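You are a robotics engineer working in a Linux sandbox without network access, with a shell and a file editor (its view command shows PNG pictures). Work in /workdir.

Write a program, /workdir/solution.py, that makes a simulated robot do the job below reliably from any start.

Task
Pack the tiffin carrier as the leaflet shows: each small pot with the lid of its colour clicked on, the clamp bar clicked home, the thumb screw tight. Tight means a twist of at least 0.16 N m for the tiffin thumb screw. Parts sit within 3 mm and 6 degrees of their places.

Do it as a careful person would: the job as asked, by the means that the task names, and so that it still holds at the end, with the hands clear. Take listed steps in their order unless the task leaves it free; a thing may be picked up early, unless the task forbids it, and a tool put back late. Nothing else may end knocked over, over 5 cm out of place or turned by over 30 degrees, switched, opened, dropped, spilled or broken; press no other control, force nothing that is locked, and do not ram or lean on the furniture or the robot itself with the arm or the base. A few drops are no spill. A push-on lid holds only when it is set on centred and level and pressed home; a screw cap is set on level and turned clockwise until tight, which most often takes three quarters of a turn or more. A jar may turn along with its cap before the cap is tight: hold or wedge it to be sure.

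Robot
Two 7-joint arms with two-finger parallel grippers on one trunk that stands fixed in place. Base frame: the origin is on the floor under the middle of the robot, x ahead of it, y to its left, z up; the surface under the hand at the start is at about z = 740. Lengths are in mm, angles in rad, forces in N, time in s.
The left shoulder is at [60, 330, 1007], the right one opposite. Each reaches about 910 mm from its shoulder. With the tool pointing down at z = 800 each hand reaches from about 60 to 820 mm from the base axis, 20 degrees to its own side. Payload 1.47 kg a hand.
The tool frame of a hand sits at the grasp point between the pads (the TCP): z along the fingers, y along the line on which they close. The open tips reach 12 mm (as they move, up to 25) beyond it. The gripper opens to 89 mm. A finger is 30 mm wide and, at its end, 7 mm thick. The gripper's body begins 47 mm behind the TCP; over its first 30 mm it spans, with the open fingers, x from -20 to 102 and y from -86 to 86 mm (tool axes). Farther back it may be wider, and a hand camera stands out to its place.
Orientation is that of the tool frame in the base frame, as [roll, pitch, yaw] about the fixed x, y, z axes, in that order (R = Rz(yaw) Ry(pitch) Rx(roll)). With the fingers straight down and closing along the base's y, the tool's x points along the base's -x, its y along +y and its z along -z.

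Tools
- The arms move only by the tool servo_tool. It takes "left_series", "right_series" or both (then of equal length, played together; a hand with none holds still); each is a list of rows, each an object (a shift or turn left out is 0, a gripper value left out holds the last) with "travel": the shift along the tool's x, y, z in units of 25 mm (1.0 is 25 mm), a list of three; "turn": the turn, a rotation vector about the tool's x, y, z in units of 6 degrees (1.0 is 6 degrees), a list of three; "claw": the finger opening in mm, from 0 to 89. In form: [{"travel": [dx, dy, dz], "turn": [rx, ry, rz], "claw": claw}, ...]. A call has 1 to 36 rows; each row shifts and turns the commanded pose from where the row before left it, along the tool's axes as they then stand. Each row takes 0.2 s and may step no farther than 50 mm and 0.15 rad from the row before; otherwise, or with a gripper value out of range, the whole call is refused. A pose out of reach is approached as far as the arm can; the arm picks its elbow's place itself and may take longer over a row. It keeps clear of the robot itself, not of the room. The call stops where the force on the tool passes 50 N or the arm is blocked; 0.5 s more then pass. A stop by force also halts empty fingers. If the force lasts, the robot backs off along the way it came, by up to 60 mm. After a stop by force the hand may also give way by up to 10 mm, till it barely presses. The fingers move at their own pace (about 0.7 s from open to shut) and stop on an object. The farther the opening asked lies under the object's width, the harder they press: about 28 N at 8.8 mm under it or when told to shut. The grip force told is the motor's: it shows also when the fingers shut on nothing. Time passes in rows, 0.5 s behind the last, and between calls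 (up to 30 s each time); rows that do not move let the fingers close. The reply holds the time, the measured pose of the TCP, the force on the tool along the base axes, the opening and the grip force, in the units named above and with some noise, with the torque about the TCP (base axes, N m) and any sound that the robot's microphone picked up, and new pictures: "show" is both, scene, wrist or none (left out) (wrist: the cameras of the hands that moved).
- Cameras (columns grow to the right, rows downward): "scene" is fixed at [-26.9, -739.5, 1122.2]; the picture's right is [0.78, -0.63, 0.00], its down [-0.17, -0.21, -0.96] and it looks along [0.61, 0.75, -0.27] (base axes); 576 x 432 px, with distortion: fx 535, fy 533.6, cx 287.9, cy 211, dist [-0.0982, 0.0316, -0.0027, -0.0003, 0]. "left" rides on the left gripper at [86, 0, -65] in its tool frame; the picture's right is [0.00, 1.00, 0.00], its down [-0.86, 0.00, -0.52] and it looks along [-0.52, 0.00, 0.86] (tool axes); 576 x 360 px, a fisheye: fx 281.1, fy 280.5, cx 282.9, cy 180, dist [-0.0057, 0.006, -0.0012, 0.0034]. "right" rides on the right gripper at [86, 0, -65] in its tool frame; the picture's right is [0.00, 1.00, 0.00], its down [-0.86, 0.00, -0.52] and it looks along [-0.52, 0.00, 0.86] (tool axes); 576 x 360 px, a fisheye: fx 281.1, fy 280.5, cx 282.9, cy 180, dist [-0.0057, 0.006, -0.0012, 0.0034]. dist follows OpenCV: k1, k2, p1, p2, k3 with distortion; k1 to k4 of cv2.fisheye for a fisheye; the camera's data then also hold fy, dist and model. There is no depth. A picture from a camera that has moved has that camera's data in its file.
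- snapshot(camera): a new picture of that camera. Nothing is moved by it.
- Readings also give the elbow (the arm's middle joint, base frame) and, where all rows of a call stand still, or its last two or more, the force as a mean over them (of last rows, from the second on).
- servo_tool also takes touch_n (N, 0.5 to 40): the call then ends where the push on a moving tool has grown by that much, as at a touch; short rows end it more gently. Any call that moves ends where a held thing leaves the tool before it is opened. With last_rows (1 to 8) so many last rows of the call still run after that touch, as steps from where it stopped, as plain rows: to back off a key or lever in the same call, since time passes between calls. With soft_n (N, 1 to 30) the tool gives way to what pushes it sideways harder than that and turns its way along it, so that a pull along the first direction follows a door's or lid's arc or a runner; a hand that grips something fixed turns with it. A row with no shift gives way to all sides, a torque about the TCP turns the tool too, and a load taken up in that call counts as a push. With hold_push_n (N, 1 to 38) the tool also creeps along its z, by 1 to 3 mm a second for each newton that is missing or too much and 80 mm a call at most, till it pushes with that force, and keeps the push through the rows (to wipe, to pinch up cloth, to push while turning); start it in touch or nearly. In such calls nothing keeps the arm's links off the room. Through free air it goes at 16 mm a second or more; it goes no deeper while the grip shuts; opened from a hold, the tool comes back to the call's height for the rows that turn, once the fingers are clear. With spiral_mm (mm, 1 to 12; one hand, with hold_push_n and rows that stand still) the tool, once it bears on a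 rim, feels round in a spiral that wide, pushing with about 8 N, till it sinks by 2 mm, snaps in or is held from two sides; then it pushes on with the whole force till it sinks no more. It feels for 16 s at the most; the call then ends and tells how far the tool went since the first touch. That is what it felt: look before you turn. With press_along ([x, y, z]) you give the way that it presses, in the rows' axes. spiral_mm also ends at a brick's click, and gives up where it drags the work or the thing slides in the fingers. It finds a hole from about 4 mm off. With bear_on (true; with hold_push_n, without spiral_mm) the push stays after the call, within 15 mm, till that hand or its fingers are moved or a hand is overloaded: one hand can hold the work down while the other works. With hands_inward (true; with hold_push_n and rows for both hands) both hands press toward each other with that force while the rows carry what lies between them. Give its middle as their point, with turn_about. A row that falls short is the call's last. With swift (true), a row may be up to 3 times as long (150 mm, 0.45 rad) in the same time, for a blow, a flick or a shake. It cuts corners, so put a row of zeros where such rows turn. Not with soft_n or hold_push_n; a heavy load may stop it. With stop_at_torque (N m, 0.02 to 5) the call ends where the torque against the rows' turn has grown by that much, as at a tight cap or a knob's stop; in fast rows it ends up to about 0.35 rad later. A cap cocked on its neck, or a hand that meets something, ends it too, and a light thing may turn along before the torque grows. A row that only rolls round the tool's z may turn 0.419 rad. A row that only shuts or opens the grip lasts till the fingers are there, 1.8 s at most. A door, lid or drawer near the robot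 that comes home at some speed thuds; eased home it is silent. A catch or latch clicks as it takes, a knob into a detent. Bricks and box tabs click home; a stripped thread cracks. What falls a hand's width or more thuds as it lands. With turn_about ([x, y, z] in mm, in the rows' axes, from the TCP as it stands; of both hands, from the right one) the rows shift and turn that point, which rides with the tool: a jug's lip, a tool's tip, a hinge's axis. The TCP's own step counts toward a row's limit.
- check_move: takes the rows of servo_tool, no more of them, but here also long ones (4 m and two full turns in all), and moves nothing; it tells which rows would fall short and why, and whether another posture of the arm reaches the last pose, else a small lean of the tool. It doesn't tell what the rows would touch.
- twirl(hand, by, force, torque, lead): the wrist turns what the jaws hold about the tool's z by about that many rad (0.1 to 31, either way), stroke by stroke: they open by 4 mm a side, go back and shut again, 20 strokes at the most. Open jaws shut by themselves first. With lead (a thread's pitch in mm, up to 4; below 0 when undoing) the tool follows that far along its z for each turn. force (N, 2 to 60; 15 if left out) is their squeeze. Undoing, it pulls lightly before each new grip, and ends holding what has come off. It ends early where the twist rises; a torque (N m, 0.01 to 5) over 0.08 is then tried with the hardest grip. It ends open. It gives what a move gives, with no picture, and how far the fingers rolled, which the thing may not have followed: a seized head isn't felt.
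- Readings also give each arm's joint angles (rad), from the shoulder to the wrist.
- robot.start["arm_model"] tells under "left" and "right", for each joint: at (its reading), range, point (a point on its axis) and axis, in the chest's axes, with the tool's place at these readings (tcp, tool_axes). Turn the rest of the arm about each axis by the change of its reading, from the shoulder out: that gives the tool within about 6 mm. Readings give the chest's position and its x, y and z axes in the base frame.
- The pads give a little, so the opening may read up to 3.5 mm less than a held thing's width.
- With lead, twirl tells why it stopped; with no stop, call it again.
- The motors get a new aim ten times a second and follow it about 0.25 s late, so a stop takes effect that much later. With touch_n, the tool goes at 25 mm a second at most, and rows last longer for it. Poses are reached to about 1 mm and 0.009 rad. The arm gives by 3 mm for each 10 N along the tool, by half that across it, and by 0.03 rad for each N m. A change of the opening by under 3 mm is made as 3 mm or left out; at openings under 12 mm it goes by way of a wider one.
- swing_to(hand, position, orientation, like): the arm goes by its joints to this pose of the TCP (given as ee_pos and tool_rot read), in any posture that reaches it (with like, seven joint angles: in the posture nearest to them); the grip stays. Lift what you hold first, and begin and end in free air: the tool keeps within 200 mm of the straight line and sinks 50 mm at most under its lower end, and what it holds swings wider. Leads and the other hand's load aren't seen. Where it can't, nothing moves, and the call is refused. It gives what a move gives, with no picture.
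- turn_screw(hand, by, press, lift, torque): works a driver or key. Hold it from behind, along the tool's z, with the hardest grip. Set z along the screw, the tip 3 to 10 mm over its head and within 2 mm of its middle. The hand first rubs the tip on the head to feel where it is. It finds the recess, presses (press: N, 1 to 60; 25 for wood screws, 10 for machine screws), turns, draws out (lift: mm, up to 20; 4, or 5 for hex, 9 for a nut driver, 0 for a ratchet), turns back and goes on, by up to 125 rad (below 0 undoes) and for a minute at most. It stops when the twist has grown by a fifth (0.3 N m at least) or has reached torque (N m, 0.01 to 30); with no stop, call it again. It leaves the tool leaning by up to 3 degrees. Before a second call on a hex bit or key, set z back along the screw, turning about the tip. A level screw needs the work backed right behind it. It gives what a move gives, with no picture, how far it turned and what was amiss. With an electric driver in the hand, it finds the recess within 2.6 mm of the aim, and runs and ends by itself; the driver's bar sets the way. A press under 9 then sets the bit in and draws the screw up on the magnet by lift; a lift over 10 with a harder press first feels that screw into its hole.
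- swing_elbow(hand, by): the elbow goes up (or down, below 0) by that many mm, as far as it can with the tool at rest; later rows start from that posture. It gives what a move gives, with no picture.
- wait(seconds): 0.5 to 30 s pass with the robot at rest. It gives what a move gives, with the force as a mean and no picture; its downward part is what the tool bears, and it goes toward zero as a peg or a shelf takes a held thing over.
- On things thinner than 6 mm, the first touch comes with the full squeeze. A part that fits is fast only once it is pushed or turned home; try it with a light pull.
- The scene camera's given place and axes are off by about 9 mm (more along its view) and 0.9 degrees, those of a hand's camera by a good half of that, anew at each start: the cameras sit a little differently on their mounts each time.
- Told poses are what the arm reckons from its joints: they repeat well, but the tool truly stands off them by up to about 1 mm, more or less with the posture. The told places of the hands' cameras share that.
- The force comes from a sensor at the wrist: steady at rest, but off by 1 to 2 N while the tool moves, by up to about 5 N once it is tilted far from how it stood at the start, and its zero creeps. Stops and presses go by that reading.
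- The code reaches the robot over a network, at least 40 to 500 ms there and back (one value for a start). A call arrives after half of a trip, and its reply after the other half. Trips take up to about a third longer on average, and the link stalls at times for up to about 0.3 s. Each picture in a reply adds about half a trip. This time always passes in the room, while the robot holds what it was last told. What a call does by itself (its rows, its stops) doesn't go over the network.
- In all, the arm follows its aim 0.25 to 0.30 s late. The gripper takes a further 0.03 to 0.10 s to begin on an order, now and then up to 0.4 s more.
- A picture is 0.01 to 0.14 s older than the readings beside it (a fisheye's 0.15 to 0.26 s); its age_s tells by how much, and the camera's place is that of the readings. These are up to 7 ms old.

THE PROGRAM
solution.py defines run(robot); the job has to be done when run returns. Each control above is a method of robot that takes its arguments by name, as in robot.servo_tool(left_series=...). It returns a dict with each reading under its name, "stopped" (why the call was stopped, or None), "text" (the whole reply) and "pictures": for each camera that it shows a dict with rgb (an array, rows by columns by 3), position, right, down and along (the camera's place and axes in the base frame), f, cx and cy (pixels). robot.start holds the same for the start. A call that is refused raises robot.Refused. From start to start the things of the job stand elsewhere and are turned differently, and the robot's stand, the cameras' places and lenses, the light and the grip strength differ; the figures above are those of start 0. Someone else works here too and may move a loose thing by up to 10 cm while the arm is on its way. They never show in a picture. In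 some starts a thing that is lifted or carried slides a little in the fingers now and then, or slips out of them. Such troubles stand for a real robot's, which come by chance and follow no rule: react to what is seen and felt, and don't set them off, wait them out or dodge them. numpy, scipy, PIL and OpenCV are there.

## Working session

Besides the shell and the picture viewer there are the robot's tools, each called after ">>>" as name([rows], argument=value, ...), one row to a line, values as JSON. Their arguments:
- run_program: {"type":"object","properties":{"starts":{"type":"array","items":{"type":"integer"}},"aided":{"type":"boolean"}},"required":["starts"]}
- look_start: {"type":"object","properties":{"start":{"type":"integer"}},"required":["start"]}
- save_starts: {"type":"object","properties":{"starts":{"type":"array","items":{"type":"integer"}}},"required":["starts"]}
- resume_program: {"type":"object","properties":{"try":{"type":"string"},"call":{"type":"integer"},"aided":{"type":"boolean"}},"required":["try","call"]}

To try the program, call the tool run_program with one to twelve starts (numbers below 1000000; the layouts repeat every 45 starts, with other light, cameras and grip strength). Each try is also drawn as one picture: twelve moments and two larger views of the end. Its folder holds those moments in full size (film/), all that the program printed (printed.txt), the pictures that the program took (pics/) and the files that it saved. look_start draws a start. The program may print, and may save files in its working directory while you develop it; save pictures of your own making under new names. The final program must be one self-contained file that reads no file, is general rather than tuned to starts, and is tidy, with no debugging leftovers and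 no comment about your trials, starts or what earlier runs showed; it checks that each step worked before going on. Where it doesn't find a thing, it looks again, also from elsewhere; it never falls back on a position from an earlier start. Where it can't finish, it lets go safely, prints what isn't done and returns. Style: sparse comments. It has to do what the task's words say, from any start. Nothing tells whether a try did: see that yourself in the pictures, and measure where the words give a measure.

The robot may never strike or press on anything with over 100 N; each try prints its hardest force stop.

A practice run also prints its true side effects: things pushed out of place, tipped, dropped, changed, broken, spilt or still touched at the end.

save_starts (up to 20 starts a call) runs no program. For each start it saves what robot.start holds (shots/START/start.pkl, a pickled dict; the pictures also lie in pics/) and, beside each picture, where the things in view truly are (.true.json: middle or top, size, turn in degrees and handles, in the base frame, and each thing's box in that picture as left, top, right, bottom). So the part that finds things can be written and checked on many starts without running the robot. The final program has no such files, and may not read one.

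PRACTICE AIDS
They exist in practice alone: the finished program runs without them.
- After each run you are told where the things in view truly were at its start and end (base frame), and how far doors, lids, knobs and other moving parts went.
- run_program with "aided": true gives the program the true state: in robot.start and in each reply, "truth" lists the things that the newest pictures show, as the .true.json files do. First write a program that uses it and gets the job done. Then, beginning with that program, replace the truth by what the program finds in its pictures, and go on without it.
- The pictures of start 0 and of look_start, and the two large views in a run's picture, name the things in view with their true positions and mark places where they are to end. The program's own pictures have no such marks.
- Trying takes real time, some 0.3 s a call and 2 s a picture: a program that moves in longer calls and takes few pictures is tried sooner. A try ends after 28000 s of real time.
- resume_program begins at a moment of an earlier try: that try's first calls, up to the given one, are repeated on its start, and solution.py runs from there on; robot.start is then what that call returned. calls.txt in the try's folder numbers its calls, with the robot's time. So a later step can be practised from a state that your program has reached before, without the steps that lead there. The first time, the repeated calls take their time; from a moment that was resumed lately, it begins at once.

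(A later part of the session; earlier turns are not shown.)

View /workdir/dev/a.png

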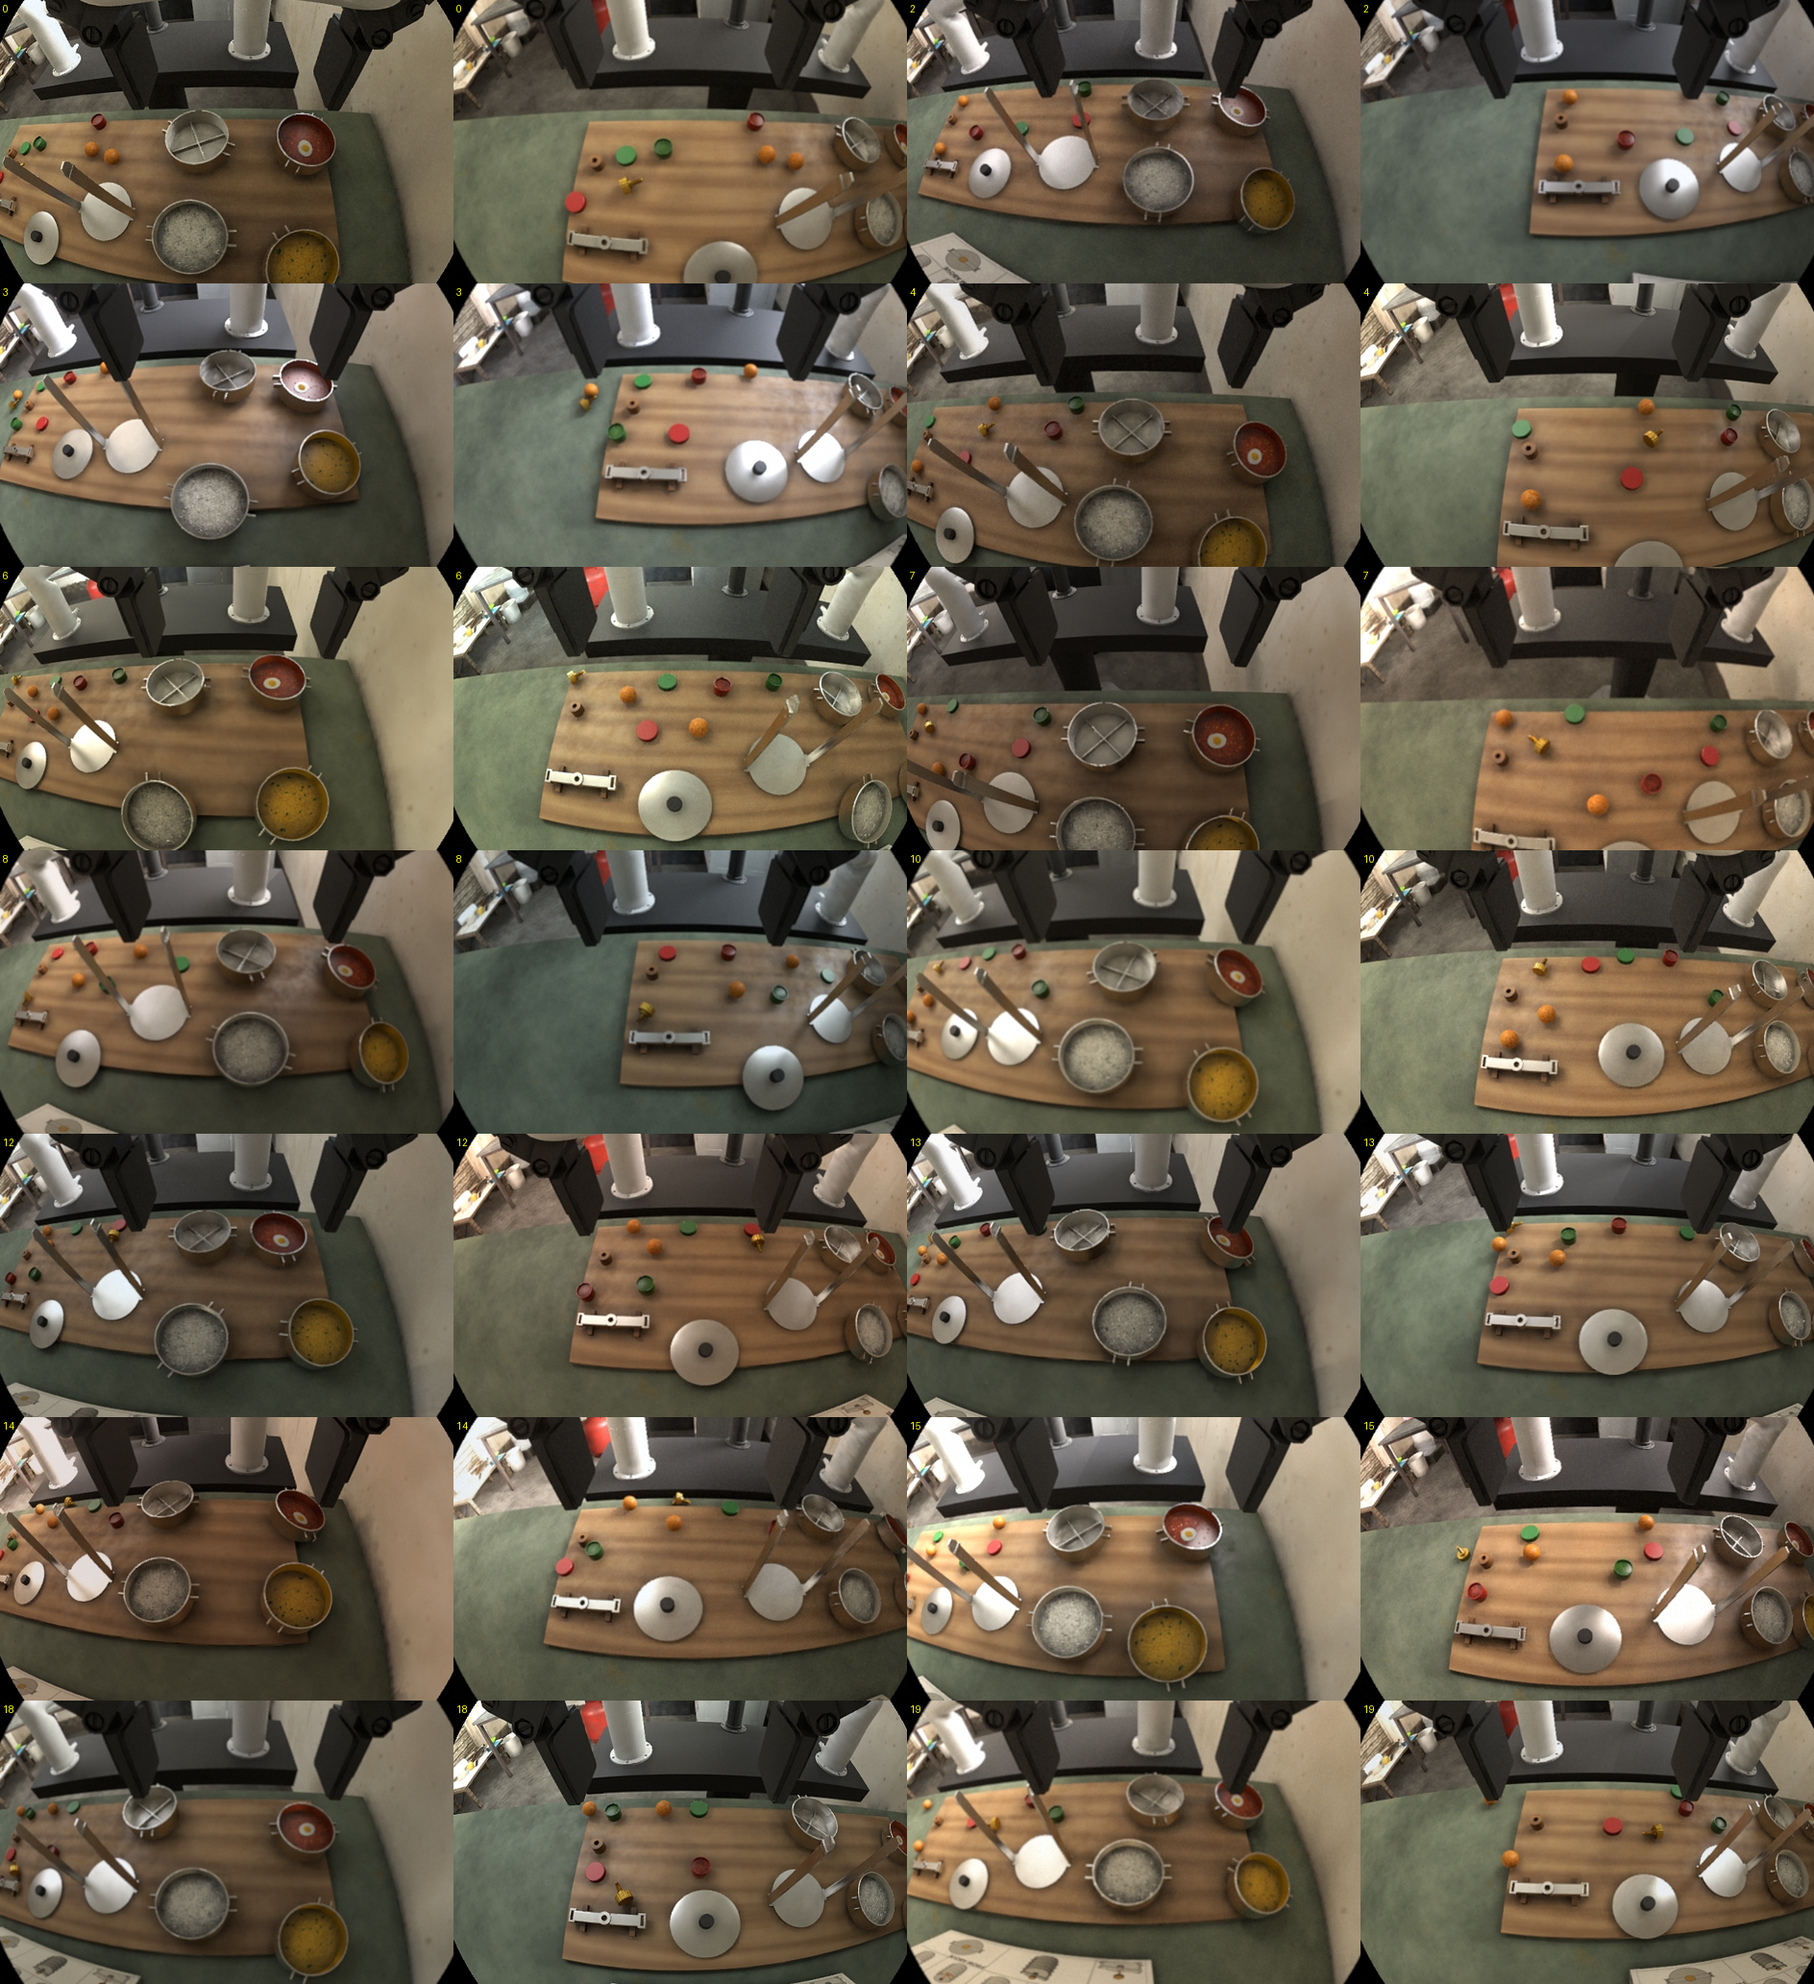

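```bash
cd /workdir && ls && ls src dev runs && wc -l src/*.py dev/*.py && cat src/a_head.py src/b_dims.py src/c_arm.py
```

```text
__pycache__
dev
pics
runs
shots
solution.py
src
start0
dev:
a.png
b.png
base.py
c.png
d.png
geo1.py
geo2.py
geo3.py
geo4.py
geo5.py
kin.py
leaf.py
leaf2.py
mk.sh
mount1.pkl
off.py
sheet.py
sheet0.png
sheet1.png
show.py
t1.py
t10.py
t11.py
t12.py
t13.py
t2.py
t3.py
t4.py
t5.py
t6.py
t7.py
t8.py
t9.py
tab.py
tab2.py
tab3.py

runs:
002_start1
003_start1
004_start1
005_start1
006_start1
007_start1
008_start1
009_start1
010_start1
011_start1
012_start1
013_start1
014_start1
015_start1
016_start1
017_start1
018_start3
018_start7
019_start0
019_start10
019_start12
019_start13
019_start14
019_start15
019_start18
019_start19
019_start2
019_start4
019_start6
019_start8

src:
a_head.py
b_dims.py
c_arm.py
d_view.py
e_shapes.py
   66 src/a_head.py
    5 src/b_dims.py
  112 src/c_arm.py
  177 src/d_view.py
   77 src/e_shapes.py
   41 dev/base.py
   30 dev/geo1.py
   31 dev/geo2.py
    6 dev/geo3.py
   16 dev/geo4.py
   19 dev/geo5.py
   22 dev/kin.py
   32 dev/leaf.py
   16 dev/leaf2.py
   22 dev/off.py
   10 dev/sheet.py
   14 dev/show.py
   51 dev/t1.py
   18 dev/t10.py
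   14 dev/t11.py
    8 dev/t12.py
   19 dev/t13.py
   23 dev/t2.py
   41 dev/t3.py
   29 dev/t4.py
   37 dev/t5.py
   17 dev/t6.py
   37 dev/t7.py
   57 dev/t8.py
   27 dev/t9.py
    9 dev/tab.py
   11 dev/tab2.py
   20 dev/tab3.py
 1114 total
"""Packs the tiffin carrier in the order of its leaflet. Lengths in mm, angles in rad, base frame."""
import cv2
import numpy as np
from scipy import ndimage
from scipy.optimize import least_squares
from scipy.spatial.transform import Rotation

rad, norm = np.radians, np.linalg.norm
UP = np.array([0.0, 0.0, 1.0])
DOWN = np.diag([-1.0, 1.0, -1.0])


class Trouble(Exception):
    pass


def turn(vector):
    return cv2.Rodrigues(np.asarray(vector, float))[0]


def rotvec(R):
    return Rotation.from_matrix(R).as_rotvec()


def spin(angle):
    return turn(UP * angle)


def heading(angle):
    return np.array([np.cos(angle), np.sin(angle), 0.0])


def bearing(v):
    return np.arctan2(v[1], v[0])


def wrap(angle, period=2 * np.pi):
    return (angle + period / 2) % period - period / 2


def unit(v):
    return v / norm(v)


def at(p, z):
    return np.array([p[0], p[1], z], float)


def down(yaw):
    """Fingers down, the camera looking towards this bearing."""
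    return spin(yaw) @ DOWN


def yaw_of(R):
    return bearing(R[:, 1]) - np.pi / 2


def align(a, b):
    """The smallest turn that takes direction a to direction b."""
    axis = np.cross(a, b)
    return turn(axis / max(norm(axis), 1e-9) * np.arctan2(norm(axis), a @ b))


def tip_depth(opening):
    """How far the finger tips reach beyond the TCP."""
    return float(np.interp(opening, [0, 20, 34, 42, 60, 75, 89], [24.4, 25.1, 24.6, 23.8, 21.0, 17.3, 12.2]))


BOARD, TABLE = 752.0, 740.0
TIN_RADIUS, TIN_HEIGHT, LUG_TOP = 57.3, 45.0, 38.3
BASE_HEIGHT, FRAME_HEIGHT = 6.3, 209.0


# ---------------------------------------------------------------- arms

class Arm:
    def __init__(self, robot, side, state):
        self.robot, self.side, self.state = robot, side, state
        model = robot.start['arm_model'][side]
        chest = np.array(robot.start['chest position'])
        self.rest, self.limits = np.array(model['at']), np.array(model['range'])
        self.points = np.array(model['point']) + chest
        self.axes = np.array([unit(np.array(a)) for a in model['axis']])
        self.tcp = np.array(model['tcp']) + chest
        self.tool = Rotation.from_matrix(np.array(model['tool_axes']).T).as_matrix()
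        self.shoulder = self.points[0]
        self.mount = np.zeros(7)

    def reading(self, name):
        return np.array(self.state[f'{self.side}_{name}'], float)

    p = property(lambda self: self.reading('ee_pos'))
    R = property(lambda self: Rotation.from_euler('xyz', self.reading('tool_rot')).as_matrix())
    q = property(lambda self: self.reading('joint angles'))
    width = property(lambda self: float(self.reading('width')))
    force = property(lambda self: self.reading('ft_force'))

    def call(self, control, **args):
        reply = getattr(self.robot, control)(**args)
        self.state.update(reply)
        return reply

    def chain(self, q):
        R, t, points, axes = np.eye(3), np.zeros(3), [], []
        for point, axis, change in zip(self.points, self.axes, q - self.rest):
            points.append(R @ point + t)
            axes.append(R @ axis)
            step = turn(axis * change)
            R, t = R @ step, t + R @ (point - step @ point)
        return R @ self.tcp + t, R @ self.tool, np.array(points), np.array(axes)

    def solve(self, p, R, q):
        """Joint angles near q for this pose, the last joint unbounded; None if out of reach."""
        q = q.copy()
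        for _ in range(40):
            here, axes_here, points, axes = self.chain(q)
            error = np.r_[(p - here) / 300, rotvec(R @ axes_here.T)]
            if norm(error) < 1e-3:
                return q
            J = np.c_[np.cross(axes, here - points) / 300, axes].T
            step = J.T @ np.linalg.solve(J @ J.T + 2e-3 * np.eye(6), error)
            q += step * min(1, 0.4 / np.abs(step).max())
            q[:6] = np.clip(q[:6], self.limits[:6, 0], self.limits[:6, 1])
        return None

    def path(self, p, R, step=45.0, laps=0, start=None):
        """Poses along a straight line, the turn split into a lean and a roll about the tool's z."""
        p0, R0 = start or (self.p, self.R)
        lean = rotvec(align(R0[:, 2], R[:, 2]))
        roll = rotvec((turn(lean) @ R0).T @ R)[2] + 2 * np.pi * laps
        n = int(max(1, np.ceil(norm(p - p0) / step), np.ceil(np.hypot(norm(lean), roll) / 0.14)))
        return [(p0 + (p - p0) * s, turn(lean * s) @ R0 @ spin(roll * s)) for s in np.arange(1, n + 1) / n]

    def follow(self, poses, q):
        for p, R in poses[len(poses) % 3 or 3:][::3] + poses[-1:]:
            q = self.solve(p, R, q)
            if q is None:
                break
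        return q

    def play(self, poses, claw=None, **options):
        for first in range(0, len(poses), 36):
            p0, R0, rows = self.p, self.R, []
            if first:
                p0, R0 = poses[first - 1]
            for p, R in poses[first:first + 36]:
                rows.append({'travel': (R0.T @ (p - p0) / 25).tolist(), 'turn': (rotvec(R0.T @ R) / rad(6)).tolist()})
                p0, R0 = p, R
            if claw is not None:
                rows[0]['claw'] = float(claw)
            reply = self.rows(rows, **options)
            if reply['stopped']:
                break
        return reply

    def rows(self, rows, **options):
        return self.call('servo_tool', **{self.side + '_series': rows}, **options)

    def go(self, p, R=None, step=45.0, claw=None, **options):
        """Straight to a pose, rolling the way that keeps the last joint within its range."""
        p, R = np.array(p, float), self.R if R is None else R
        laps = 0
        if norm(rotvec(self.R.T @ R)) > 0.1 or norm((p - self.p)[:2]) > 30:
            q = self.follow(self.path(p, R), self.q)
            if q is not None and abs(q[6]) > np.pi:
                _, tool, _, axes = self.chain(q)
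                laps = -int(np.sign(q[6] * (axes[6] @ tool[:, 2])))
        return self.play(self.path(p, R, step, laps), claw, **options)

    def grip(self, opening):
        return self.rows([{'claw': float(np.clip(opening, 0, 89))}])

    def settle(self, p, R):
        for _ in range(4):
            if norm(self.p - p) < 0.5 and norm(rotvec(self.R.T @ R)) < 0.006:
                break
            self.go(p, R)

    def shift(self, by, **options):
        return self.go(self.p + by, **options)

    def look(self):
        return View(self.rows([{}], show='wrist')['pictures'][self.side], self)
```

```bash
cd /workdir && cat src/d_view.py src/e_shapes.py dev/off.py dev/show.py dev/mk.sh
```

```text
# ---------------------------------------------------------------- pictures

CAMERA_AT = np.array([86.3, 0.0, -64.2])
CAMERA_AXES = np.array([[0, 1, 0], [-0.856, 0, -0.517], [-0.517, 0, 0.856]]).T
OPPONENT = np.array([[0.58, 0.58, 0.58], [1.4, -1.4, 0], [0.8, 0.8, -1.6]], np.float32).T


def sample(image, pixels):
    flat = np.asarray(pixels, np.float32).reshape(pixels.shape[0], -1, 2)
    values = cv2.remap(image, flat[..., 0], flat[..., 1], cv2.INTER_LINEAR, borderValue=0)
    return values.reshape(pixels.shape[:-1] + image.shape[2:])


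class View:
    """A hand camera's picture; its place follows from the tool's pose and the arm's mount estimate."""

    def __init__(self, picture, arm):
        self.arm, self.p, self.width = arm, arm.p, arm.width
        self.rgb = cv2.GaussianBlur(picture['rgb'].astype(np.float32), (0, 0), 0.6)
        self.colour = self.rgb @ OPPONENT
        told = np.array([picture[k] for k in ('right', 'down', 'along')]).T
        self.told_axes = Rotation.from_matrix(told).as_matrix()
        self.R = Rotation.from_matrix(told @ CAMERA_AXES.T).as_matrix()
        self.focal = np.array([picture['f'], picture.get('fy', picture['f'])])
        self.middle = np.array([picture['cx'], picture['cy']])
        self.dist = np.r_[np.array(picture['dist'], float)[:4][::-1], 1.0]
        self.clear = self.clear_pixels()

    @property
    def eye(self):
        return self.p + self.R @ (CAMERA_AT + self.arm.mount[3:6])

    @property
    def axes(self):
        return self.told_axes @ turn(self.arm.mount[:3])

    def project(self, points):
        d = (np.asarray(points, float) - self.eye) @ self.axes
        r = np.hypot(d[..., 0], d[..., 1]) + 1e-9
        angle = np.arctan2(r, d[..., 2])
        stretch = angle * np.polyval(self.dist, np.minimum(angle, 1.3) ** 2) / r * (1 + self.arm.mount[6])
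        return d[..., :2] * stretch[..., None] * self.focal + self.middle

    def ray(self, pixels):
        m = (np.asarray(pixels, float) - self.middle) / self.focal / (1 + self.arm.mount[6])
        r = norm(m, axis=-1) + 1e-9
        angle = r
        for _ in range(4):
            angle = r / np.polyval(self.dist, angle ** 2)
        return np.concatenate([m * (np.sin(angle) / r)[..., None], np.cos(angle)[..., None]], -1) @ self.axes.T

    def hit(self, pixels, z):
        d = self.ray(pixels)
        return self.eye + d * ((z - self.eye[2]) / d[..., 2])[..., None]

    def clear_pixels(self):
        """Where the picture shows the room rather than the fingers or the lens's dark corners."""
        rows, columns = self.rgb.shape[:2]
        clear = np.zeros((rows, columns), np.uint8)
        cv2.circle(clear, tuple(self.middle.astype(int).tolist()), 280, 1, -1)
        clear[[0, 1, -2, -1]] = clear[:, [0, 1, -2, -1]] = 0
        half, tip = self.width / 2, tip_depth(self.width)
        margin = 1.0 if self.arm.mount.any() else 5.0
        for side in (-1, 1):
            pad = [(x * (15 + margin), side * (half + y), tip + z) for x in (-1, 1)
                   for y, z in ((-margin, margin), (7 + margin, margin), (-margin, -40), (12 + margin, -40))]
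            link = [(x * (16 + margin), side * y, z) for x in (-1, 1)
                    for y, z in ((half, tip - 38), (half + 32, tip - 38), (half + 40, tip - 52), (0, -55), (50, -75))]
            for part in (pad, link):
                outline = cv2.convexHull(self.project(self.p + np.array(part) @ self.R.T).astype(np.int32))
                cv2.fillConvexPoly(clear, outline, 0)
        return clear.astype(np.float32)

    def seek(self, points, tangents, kind, reach):
        """The edge nearest to each point of a curve: its pixel, the curve's normal and the edge's strength."""
        pixels = self.project(points)
        along = self.project(points + tangents * 0.1) - pixels
        along /= norm(along, axis=1, keepdims=True) + 1e-9
        normal = along[:, ::-1] * [1, -1]
        zoom = np.ones(len(points))
        if kind == 'ridge':
            zoom = np.clip(0.8 * self.focal[0] / norm(points - self.eye, axis=1), 1, 2.5)
        offsets = np.arange(-reach - 2, reach + 2.1, 0.5)
        grid = pixels[:, None] + (normal * zoom[:, None])[:, None] * offsets[:, None]
        profile = sum(sample(self.colour, grid + along[:, None] * k) for k in (-1, 0, 1)) / 3
        if kind == 'ridge':
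            light = profile[..., 0]
            response = light[:, 4:-4] - 0.7 * np.maximum(light[:, :-8], light[:, 8:]) \
                - 0.3 * np.minimum(light[:, :-8], light[:, 8:])
        else:
            change = profile[:, 5:-3] - profile[:, 3:-5]
            response = norm(change * ([0.3, 1, 1] if kind == 'hue' else [1, 1, 1]), axis=2)
        offsets = offsets[4:-4]
        peaks = (response[:, 1:-1] >= response[:, :-2]) & (response[:, 1:-1] > response[:, 2:])
        merit = response[:, 1:-1] * peaks * np.exp(-0.7 * (offsets[1:-1] / reach) ** 2)
        best, row = merit.argmax(1) + 1, np.arange(len(points))
        low, top, high = (response[row, best + k] for k in (-1, 0, 1))
        shift = offsets[best] + 0.25 * np.clip((high - low) / np.maximum(2 * top - low - high, 1e-6), -1, 1)
        found = pixels + normal * (shift * zoom)[:, None]
        seen = sample(self.clear, np.stack([pixels, found], 1)).min(1) > 0.99
        strength = np.where(merit.max(1) > 0, np.clip(top / 12, 0, 1), 0)
        return found[seen], normal[seen], strength[seen], seen


# ---------------------------------------------------------------- outlines
# A shape gives its visible curves (points, tangents, kind of edge) for an eye in the thing's own frame.

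def arc(radius, z, kind, middle=0.0, half=np.pi, spacing=2.5):
    angles = middle + np.linspace(-half, half, int(max(6, 2 * half * radius / spacing)), endpoint=False)
    cos, sin = np.cos(angles), np.sin(angles)
    return np.c_[radius * cos, radius * sin, np.full(len(cos), z)], np.c_[-sin, cos, 0 * cos], kind


def line(a, b, kind='step', spacing=2.5):
    a, b = np.array(a, float), np.array(b, float)
    s = np.linspace(0.1, 0.9, int(max(2, norm(b - a) / spacing)))[:, None]
    return a + (b - a) * s, np.tile(unit(b - a), (len(s), 1)), kind


def drum(eye, radius, bottom, top, kind, crease=False):
    """The silhouette of a cylinder."""
    towards, half = bearing(eye), np.arccos(min(1, radius / max(norm(eye[:2]), 1e-6)))
    spacing = min(2.5, radius / 10)
    curves = [arc(radius, z, kind, towards + np.pi, np.pi - half, spacing) for z, faces in
              ((top, eye[2] > top), (bottom, eye[2] < bottom)) if faces]
    if half > 0.1:
        curves += [arc(radius, z, kind, towards, half, spacing) for z, faces in
                   ((top, eye[2] > top), (bottom, eye[2] < bottom)) if crease or not faces]
        curves += [line(at(radius * heading(towards + a), bottom), at(radius * heading(towards + a), top), kind, spacing)
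                   for a in (-half, half)]
    return curves


def residuals(marks, R, p):
    return np.concatenate([((view.project(p + points @ R.T) - found) * normal).sum(1) * weight
                           for view, points, found, normal, weight in marks])


class Fit:
    """A shape's pose, fitted to the edges in some views. free: which of x, y, z, roll, pitch, yaw may change."""

    def __init__(self, views, shape, p, R=None, free='xy', reaches=(8, 4, 2.5, 2)):
        self.p, self.R = np.array(p, float), np.eye(3) if R is None else R
        self.score, self.count, self.marks = 0.0, 0, []
        index = ['xyzabc'.index(letter) for letter in free]
        for reach in reaches:
            self.marks = self.gather(views, shape, reach)
            self.count = sum(len(mark[1]) for mark in self.marks)
            if self.count < 12:
                self.score = 0.0
                return
            x = least_squares(lambda x: np.r_[residuals(self.marks, *self.moved(index, x)), x * 0.05],
                              np.zeros(len(index)), loss='cauchy', f_scale=reach / 4, max_nfev=12).x
            self.R, self.p = self.moved(index, x)
            weight = np.concatenate([mark[4] for mark in self.marks])
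            self.score = np.mean(weight * (np.abs(residuals(self.marks, self.R, self.p)) < 0.9 * weight))

    def moved(self, index, x):
        change = np.zeros(6)
        change[index] = x
        return turn(change[3:] / 50) @ self.R, self.p + change[:3]

    def gather(self, views, shape, reach):
        marks = []
        for view in views:
            for points, tangents, kind in shape(self.R.T @ (view.eye - self.p)):
                found, normal, weight, seen = view.seek(self.p + points @ self.R.T, tangents @ self.R.T, kind, reach)
                if seen.any():
                    marks.append((view, points[seen], found, normal, weight))
        merged = []
        for view in views:
            own = [mark[1:] for mark in marks if mark[0] is view]
            if own:
                merged.append((view, *map(np.concatenate, zip(*own))))
        return merged


def tin_rim(eye):
    return [arc(TIN_RADIUS, TIN_HEIGHT, 'ridge')]


def tin_lugs(eye):
    curves = []
    for end in (-1, 1):
        slope = -end * unit(eye - [end * 65, 0, LUG_TOP])[[0, 2]]
        start = 60.5 + (TIN_HEIGHT - LUG_TOP + 1) * max(0, slope[0] / abs(slope[1]))
        if start < 67:
            curves += [line([end * start, y, LUG_TOP], [end * 71, y, LUG_TOP], 'ridge', 0.7) for y in (-10.8, 10.8)]
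    return curves


def tin_shape(eye):
    return tin_rim(eye) + tin_lugs(eye)


def frame_shape(level=0.0):
    """The frame's outline above this height; the uprights stand on its x axis."""
    def shape(eye):
        curves = [] if level else [arc(58, BASE_HEIGHT, 'step')]
        for end in (-1, 1):
            corners = np.array([[end * x, y, 0] for x in (61.3, 64.3) for y in (-7.5, 7.5)])
            angles = [wrap(bearing(corner - eye) - bearing(corners.mean(0) - eye)) for corner in corners]
            for corner in corners[[np.argmin(angles), np.argmax(angles)]]:
                curves.append(line(at(corner, level + 5), at(corner, 198), 'step', 2.5 if not level else 1.5))
            curves.append(line([end * 62.8, -4.5, FRAME_HEIGHT], [end * 62.8, 4.5, FRAME_HEIGHT], 'ridge', 0.7))
        return curves
    return shape


def pot_shape(eye):
    return drum(eye, 16.8, 0.3, 24, 'hue')


def cap_shape(eye):
    return drum(eye, 19.6, 0.8, 11.6, 'hue')


def laddoo_shape(eye):
    middle = np.array([0, 0, 15.3])
    distance = norm(eye - middle)
    points, tangents, kind = arc(16.8 * np.sqrt(1 - (16.8 / distance) ** 2), 16.8 ** 2 / distance, 'hue', spacing=1.5)
    R = align(UP, unit(eye - middle))
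    return [(middle + points @ R.T, tangents @ R.T, kind)]


def lid_shape(eye):
    return [arc(58.6, 7.2, 'step')] + drum(eye, 11.2, 10.5, 25.3, 'step')


def bar_shape(eye):
    curves = [arc(5.1, 16, 'step', spacing=1), arc(11, 16, 'step', bearing(eye) + np.pi, 1.2, 1)]
    for end in (-1, 1):
        curves += [line([end * x, -y, 12], [end * x, y, 12], spacing=1) for x, y in ((68.5, 11.8), (65.4, 8.6), (60.3, 8.6))]
        for side in (-1, 1):
            curves += [line([end * a, side * y, 12], [end * b, side * y, 12], spacing=1.5)
                       for a, b, y in ((12, 57, 8.6), (56, 68.5, 11.8))]
    return curves


def screw_shape(eye):
    """Origin in the middle of the head, z away from the shank."""
    curves = drum(eye, 14.8, -7, 7, 'hue')
    for points, tangents, kind in drum(eye, 3.9, -30.5, -12, 'hue'):
        through = points + (eye - points) * ((-7 - points[:, 2]) / (eye[2] - points[:, 2] + 1e-6))[:, None]
        seen = (points[:, 2] < -12.5) & ((eye[2] < -7) | (norm(through[:, :2], axis=1) > 16))
        if seen.any():
            curves.append((points[seen], tangents[seen], kind))
    return curves


def holder_shape(eye):
    return [arc(5.4, 22, 'step', spacing=0.7), arc(14, 22, 'step', spacing=1.5)]
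import pickle,sys,types,glob,time
for f in sorted(glob.glob('src/*.py')):
    if f<'src/m': exec(open(f).read())
sys.path.insert(0,'dev'); from show import sheet
np.set_printoptions(precision=2,suppress=True,linewidth=200)
RUNS={int(p.split('start')[1]):p for p in glob.glob('runs/018_*')+glob.glob('runs/019_*')}
def load(path):
    arms={s:types.SimpleNamespace(mount=np.zeros(7),side=s) for s in('left','right')}
    S=pickle.load(open(path+'/shots.pkl','rb')); V=[]; T={}
    for s in S:
        a=arms[s['side']]; a.p=s['p']; a.width=s['w']
        v=View(s['pic'],a); v.raw=s['pic']['rgb']; v.tag=s['tag']; v.truth=s.get('truth'); V.append(v)
        for t in s.get('truth') or []: T[(t['name'],tuple(t['centre']))]=t
    return V,list(T.values()),arms
def overlay(v,shape,R,p,k=3,marks=None,box=None):
    cs=shape(R.T@(v.eye-p)); uv=np.vstack([v.project(p+c[0]@R.T) for c in cs])
    im=cv2.resize(v.raw,None,fx=k,fy=k,interpolation=cv2.INTER_CUBIC)
    for u in uv: cv2.circle(im,tuple(((u+.5)*k-.5).round().astype(int).tolist()),1,(0,255,255),-1)
    if box:
        c=((uv.min(0)+uv.max(0))/2*k).astype(int); im=np.pad(im,((box,box),(box,box),(0,0))); c=np.clip(c,0,[576*k,360*k])+box
        im=im[c[1]-box//2:c[1]+box//2,c[0]-box//2:c[0]+box//2]
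    return im[::-1,::-1].copy()
import pickle,sys
from PIL import Image, ImageDraw
def sheet(ims,out,cols,sc=1.0,labels=None):
    ims=[Image.fromarray(i) if not isinstance(i,Image.Image) else i for i in ims]
    ims=[i.resize((int(i.width*sc),int(i.height*sc)),Image.LANCZOS) for i in ims]
    w=max(i.width for i in ims);h=max(i.height for i in ims)
    o=Image.new('RGB',(w*cols,h*((len(ims)+cols-1)//cols)))
    for k,i in enumerate(ims):
        o.paste(i,(w*(k%cols),h*(k//cols)))
        if labels: ImageDraw.Draw(o).text((w*(k%cols)+3,h*(k//cols)+3),str(labels[k]),fill=(255,255,0))
    o.save(out)
if __name__=='__main__':
    S=pickle.load(open(sys.argv[1],'rb')); idx=eval(sys.argv[4])
    sheet([S[i]['pic']['rgb'][::-1,::-1].copy() for i in idx],'dev/a.png',int(sys.argv[2]),float(sys.argv[3]),[f"{i} {S[i]['tag']}" for i in idx])
#!/bin/bash
cd /workdir; cat src/*.py "$@" > solution.py; python3 -m py_compile solution.py
```

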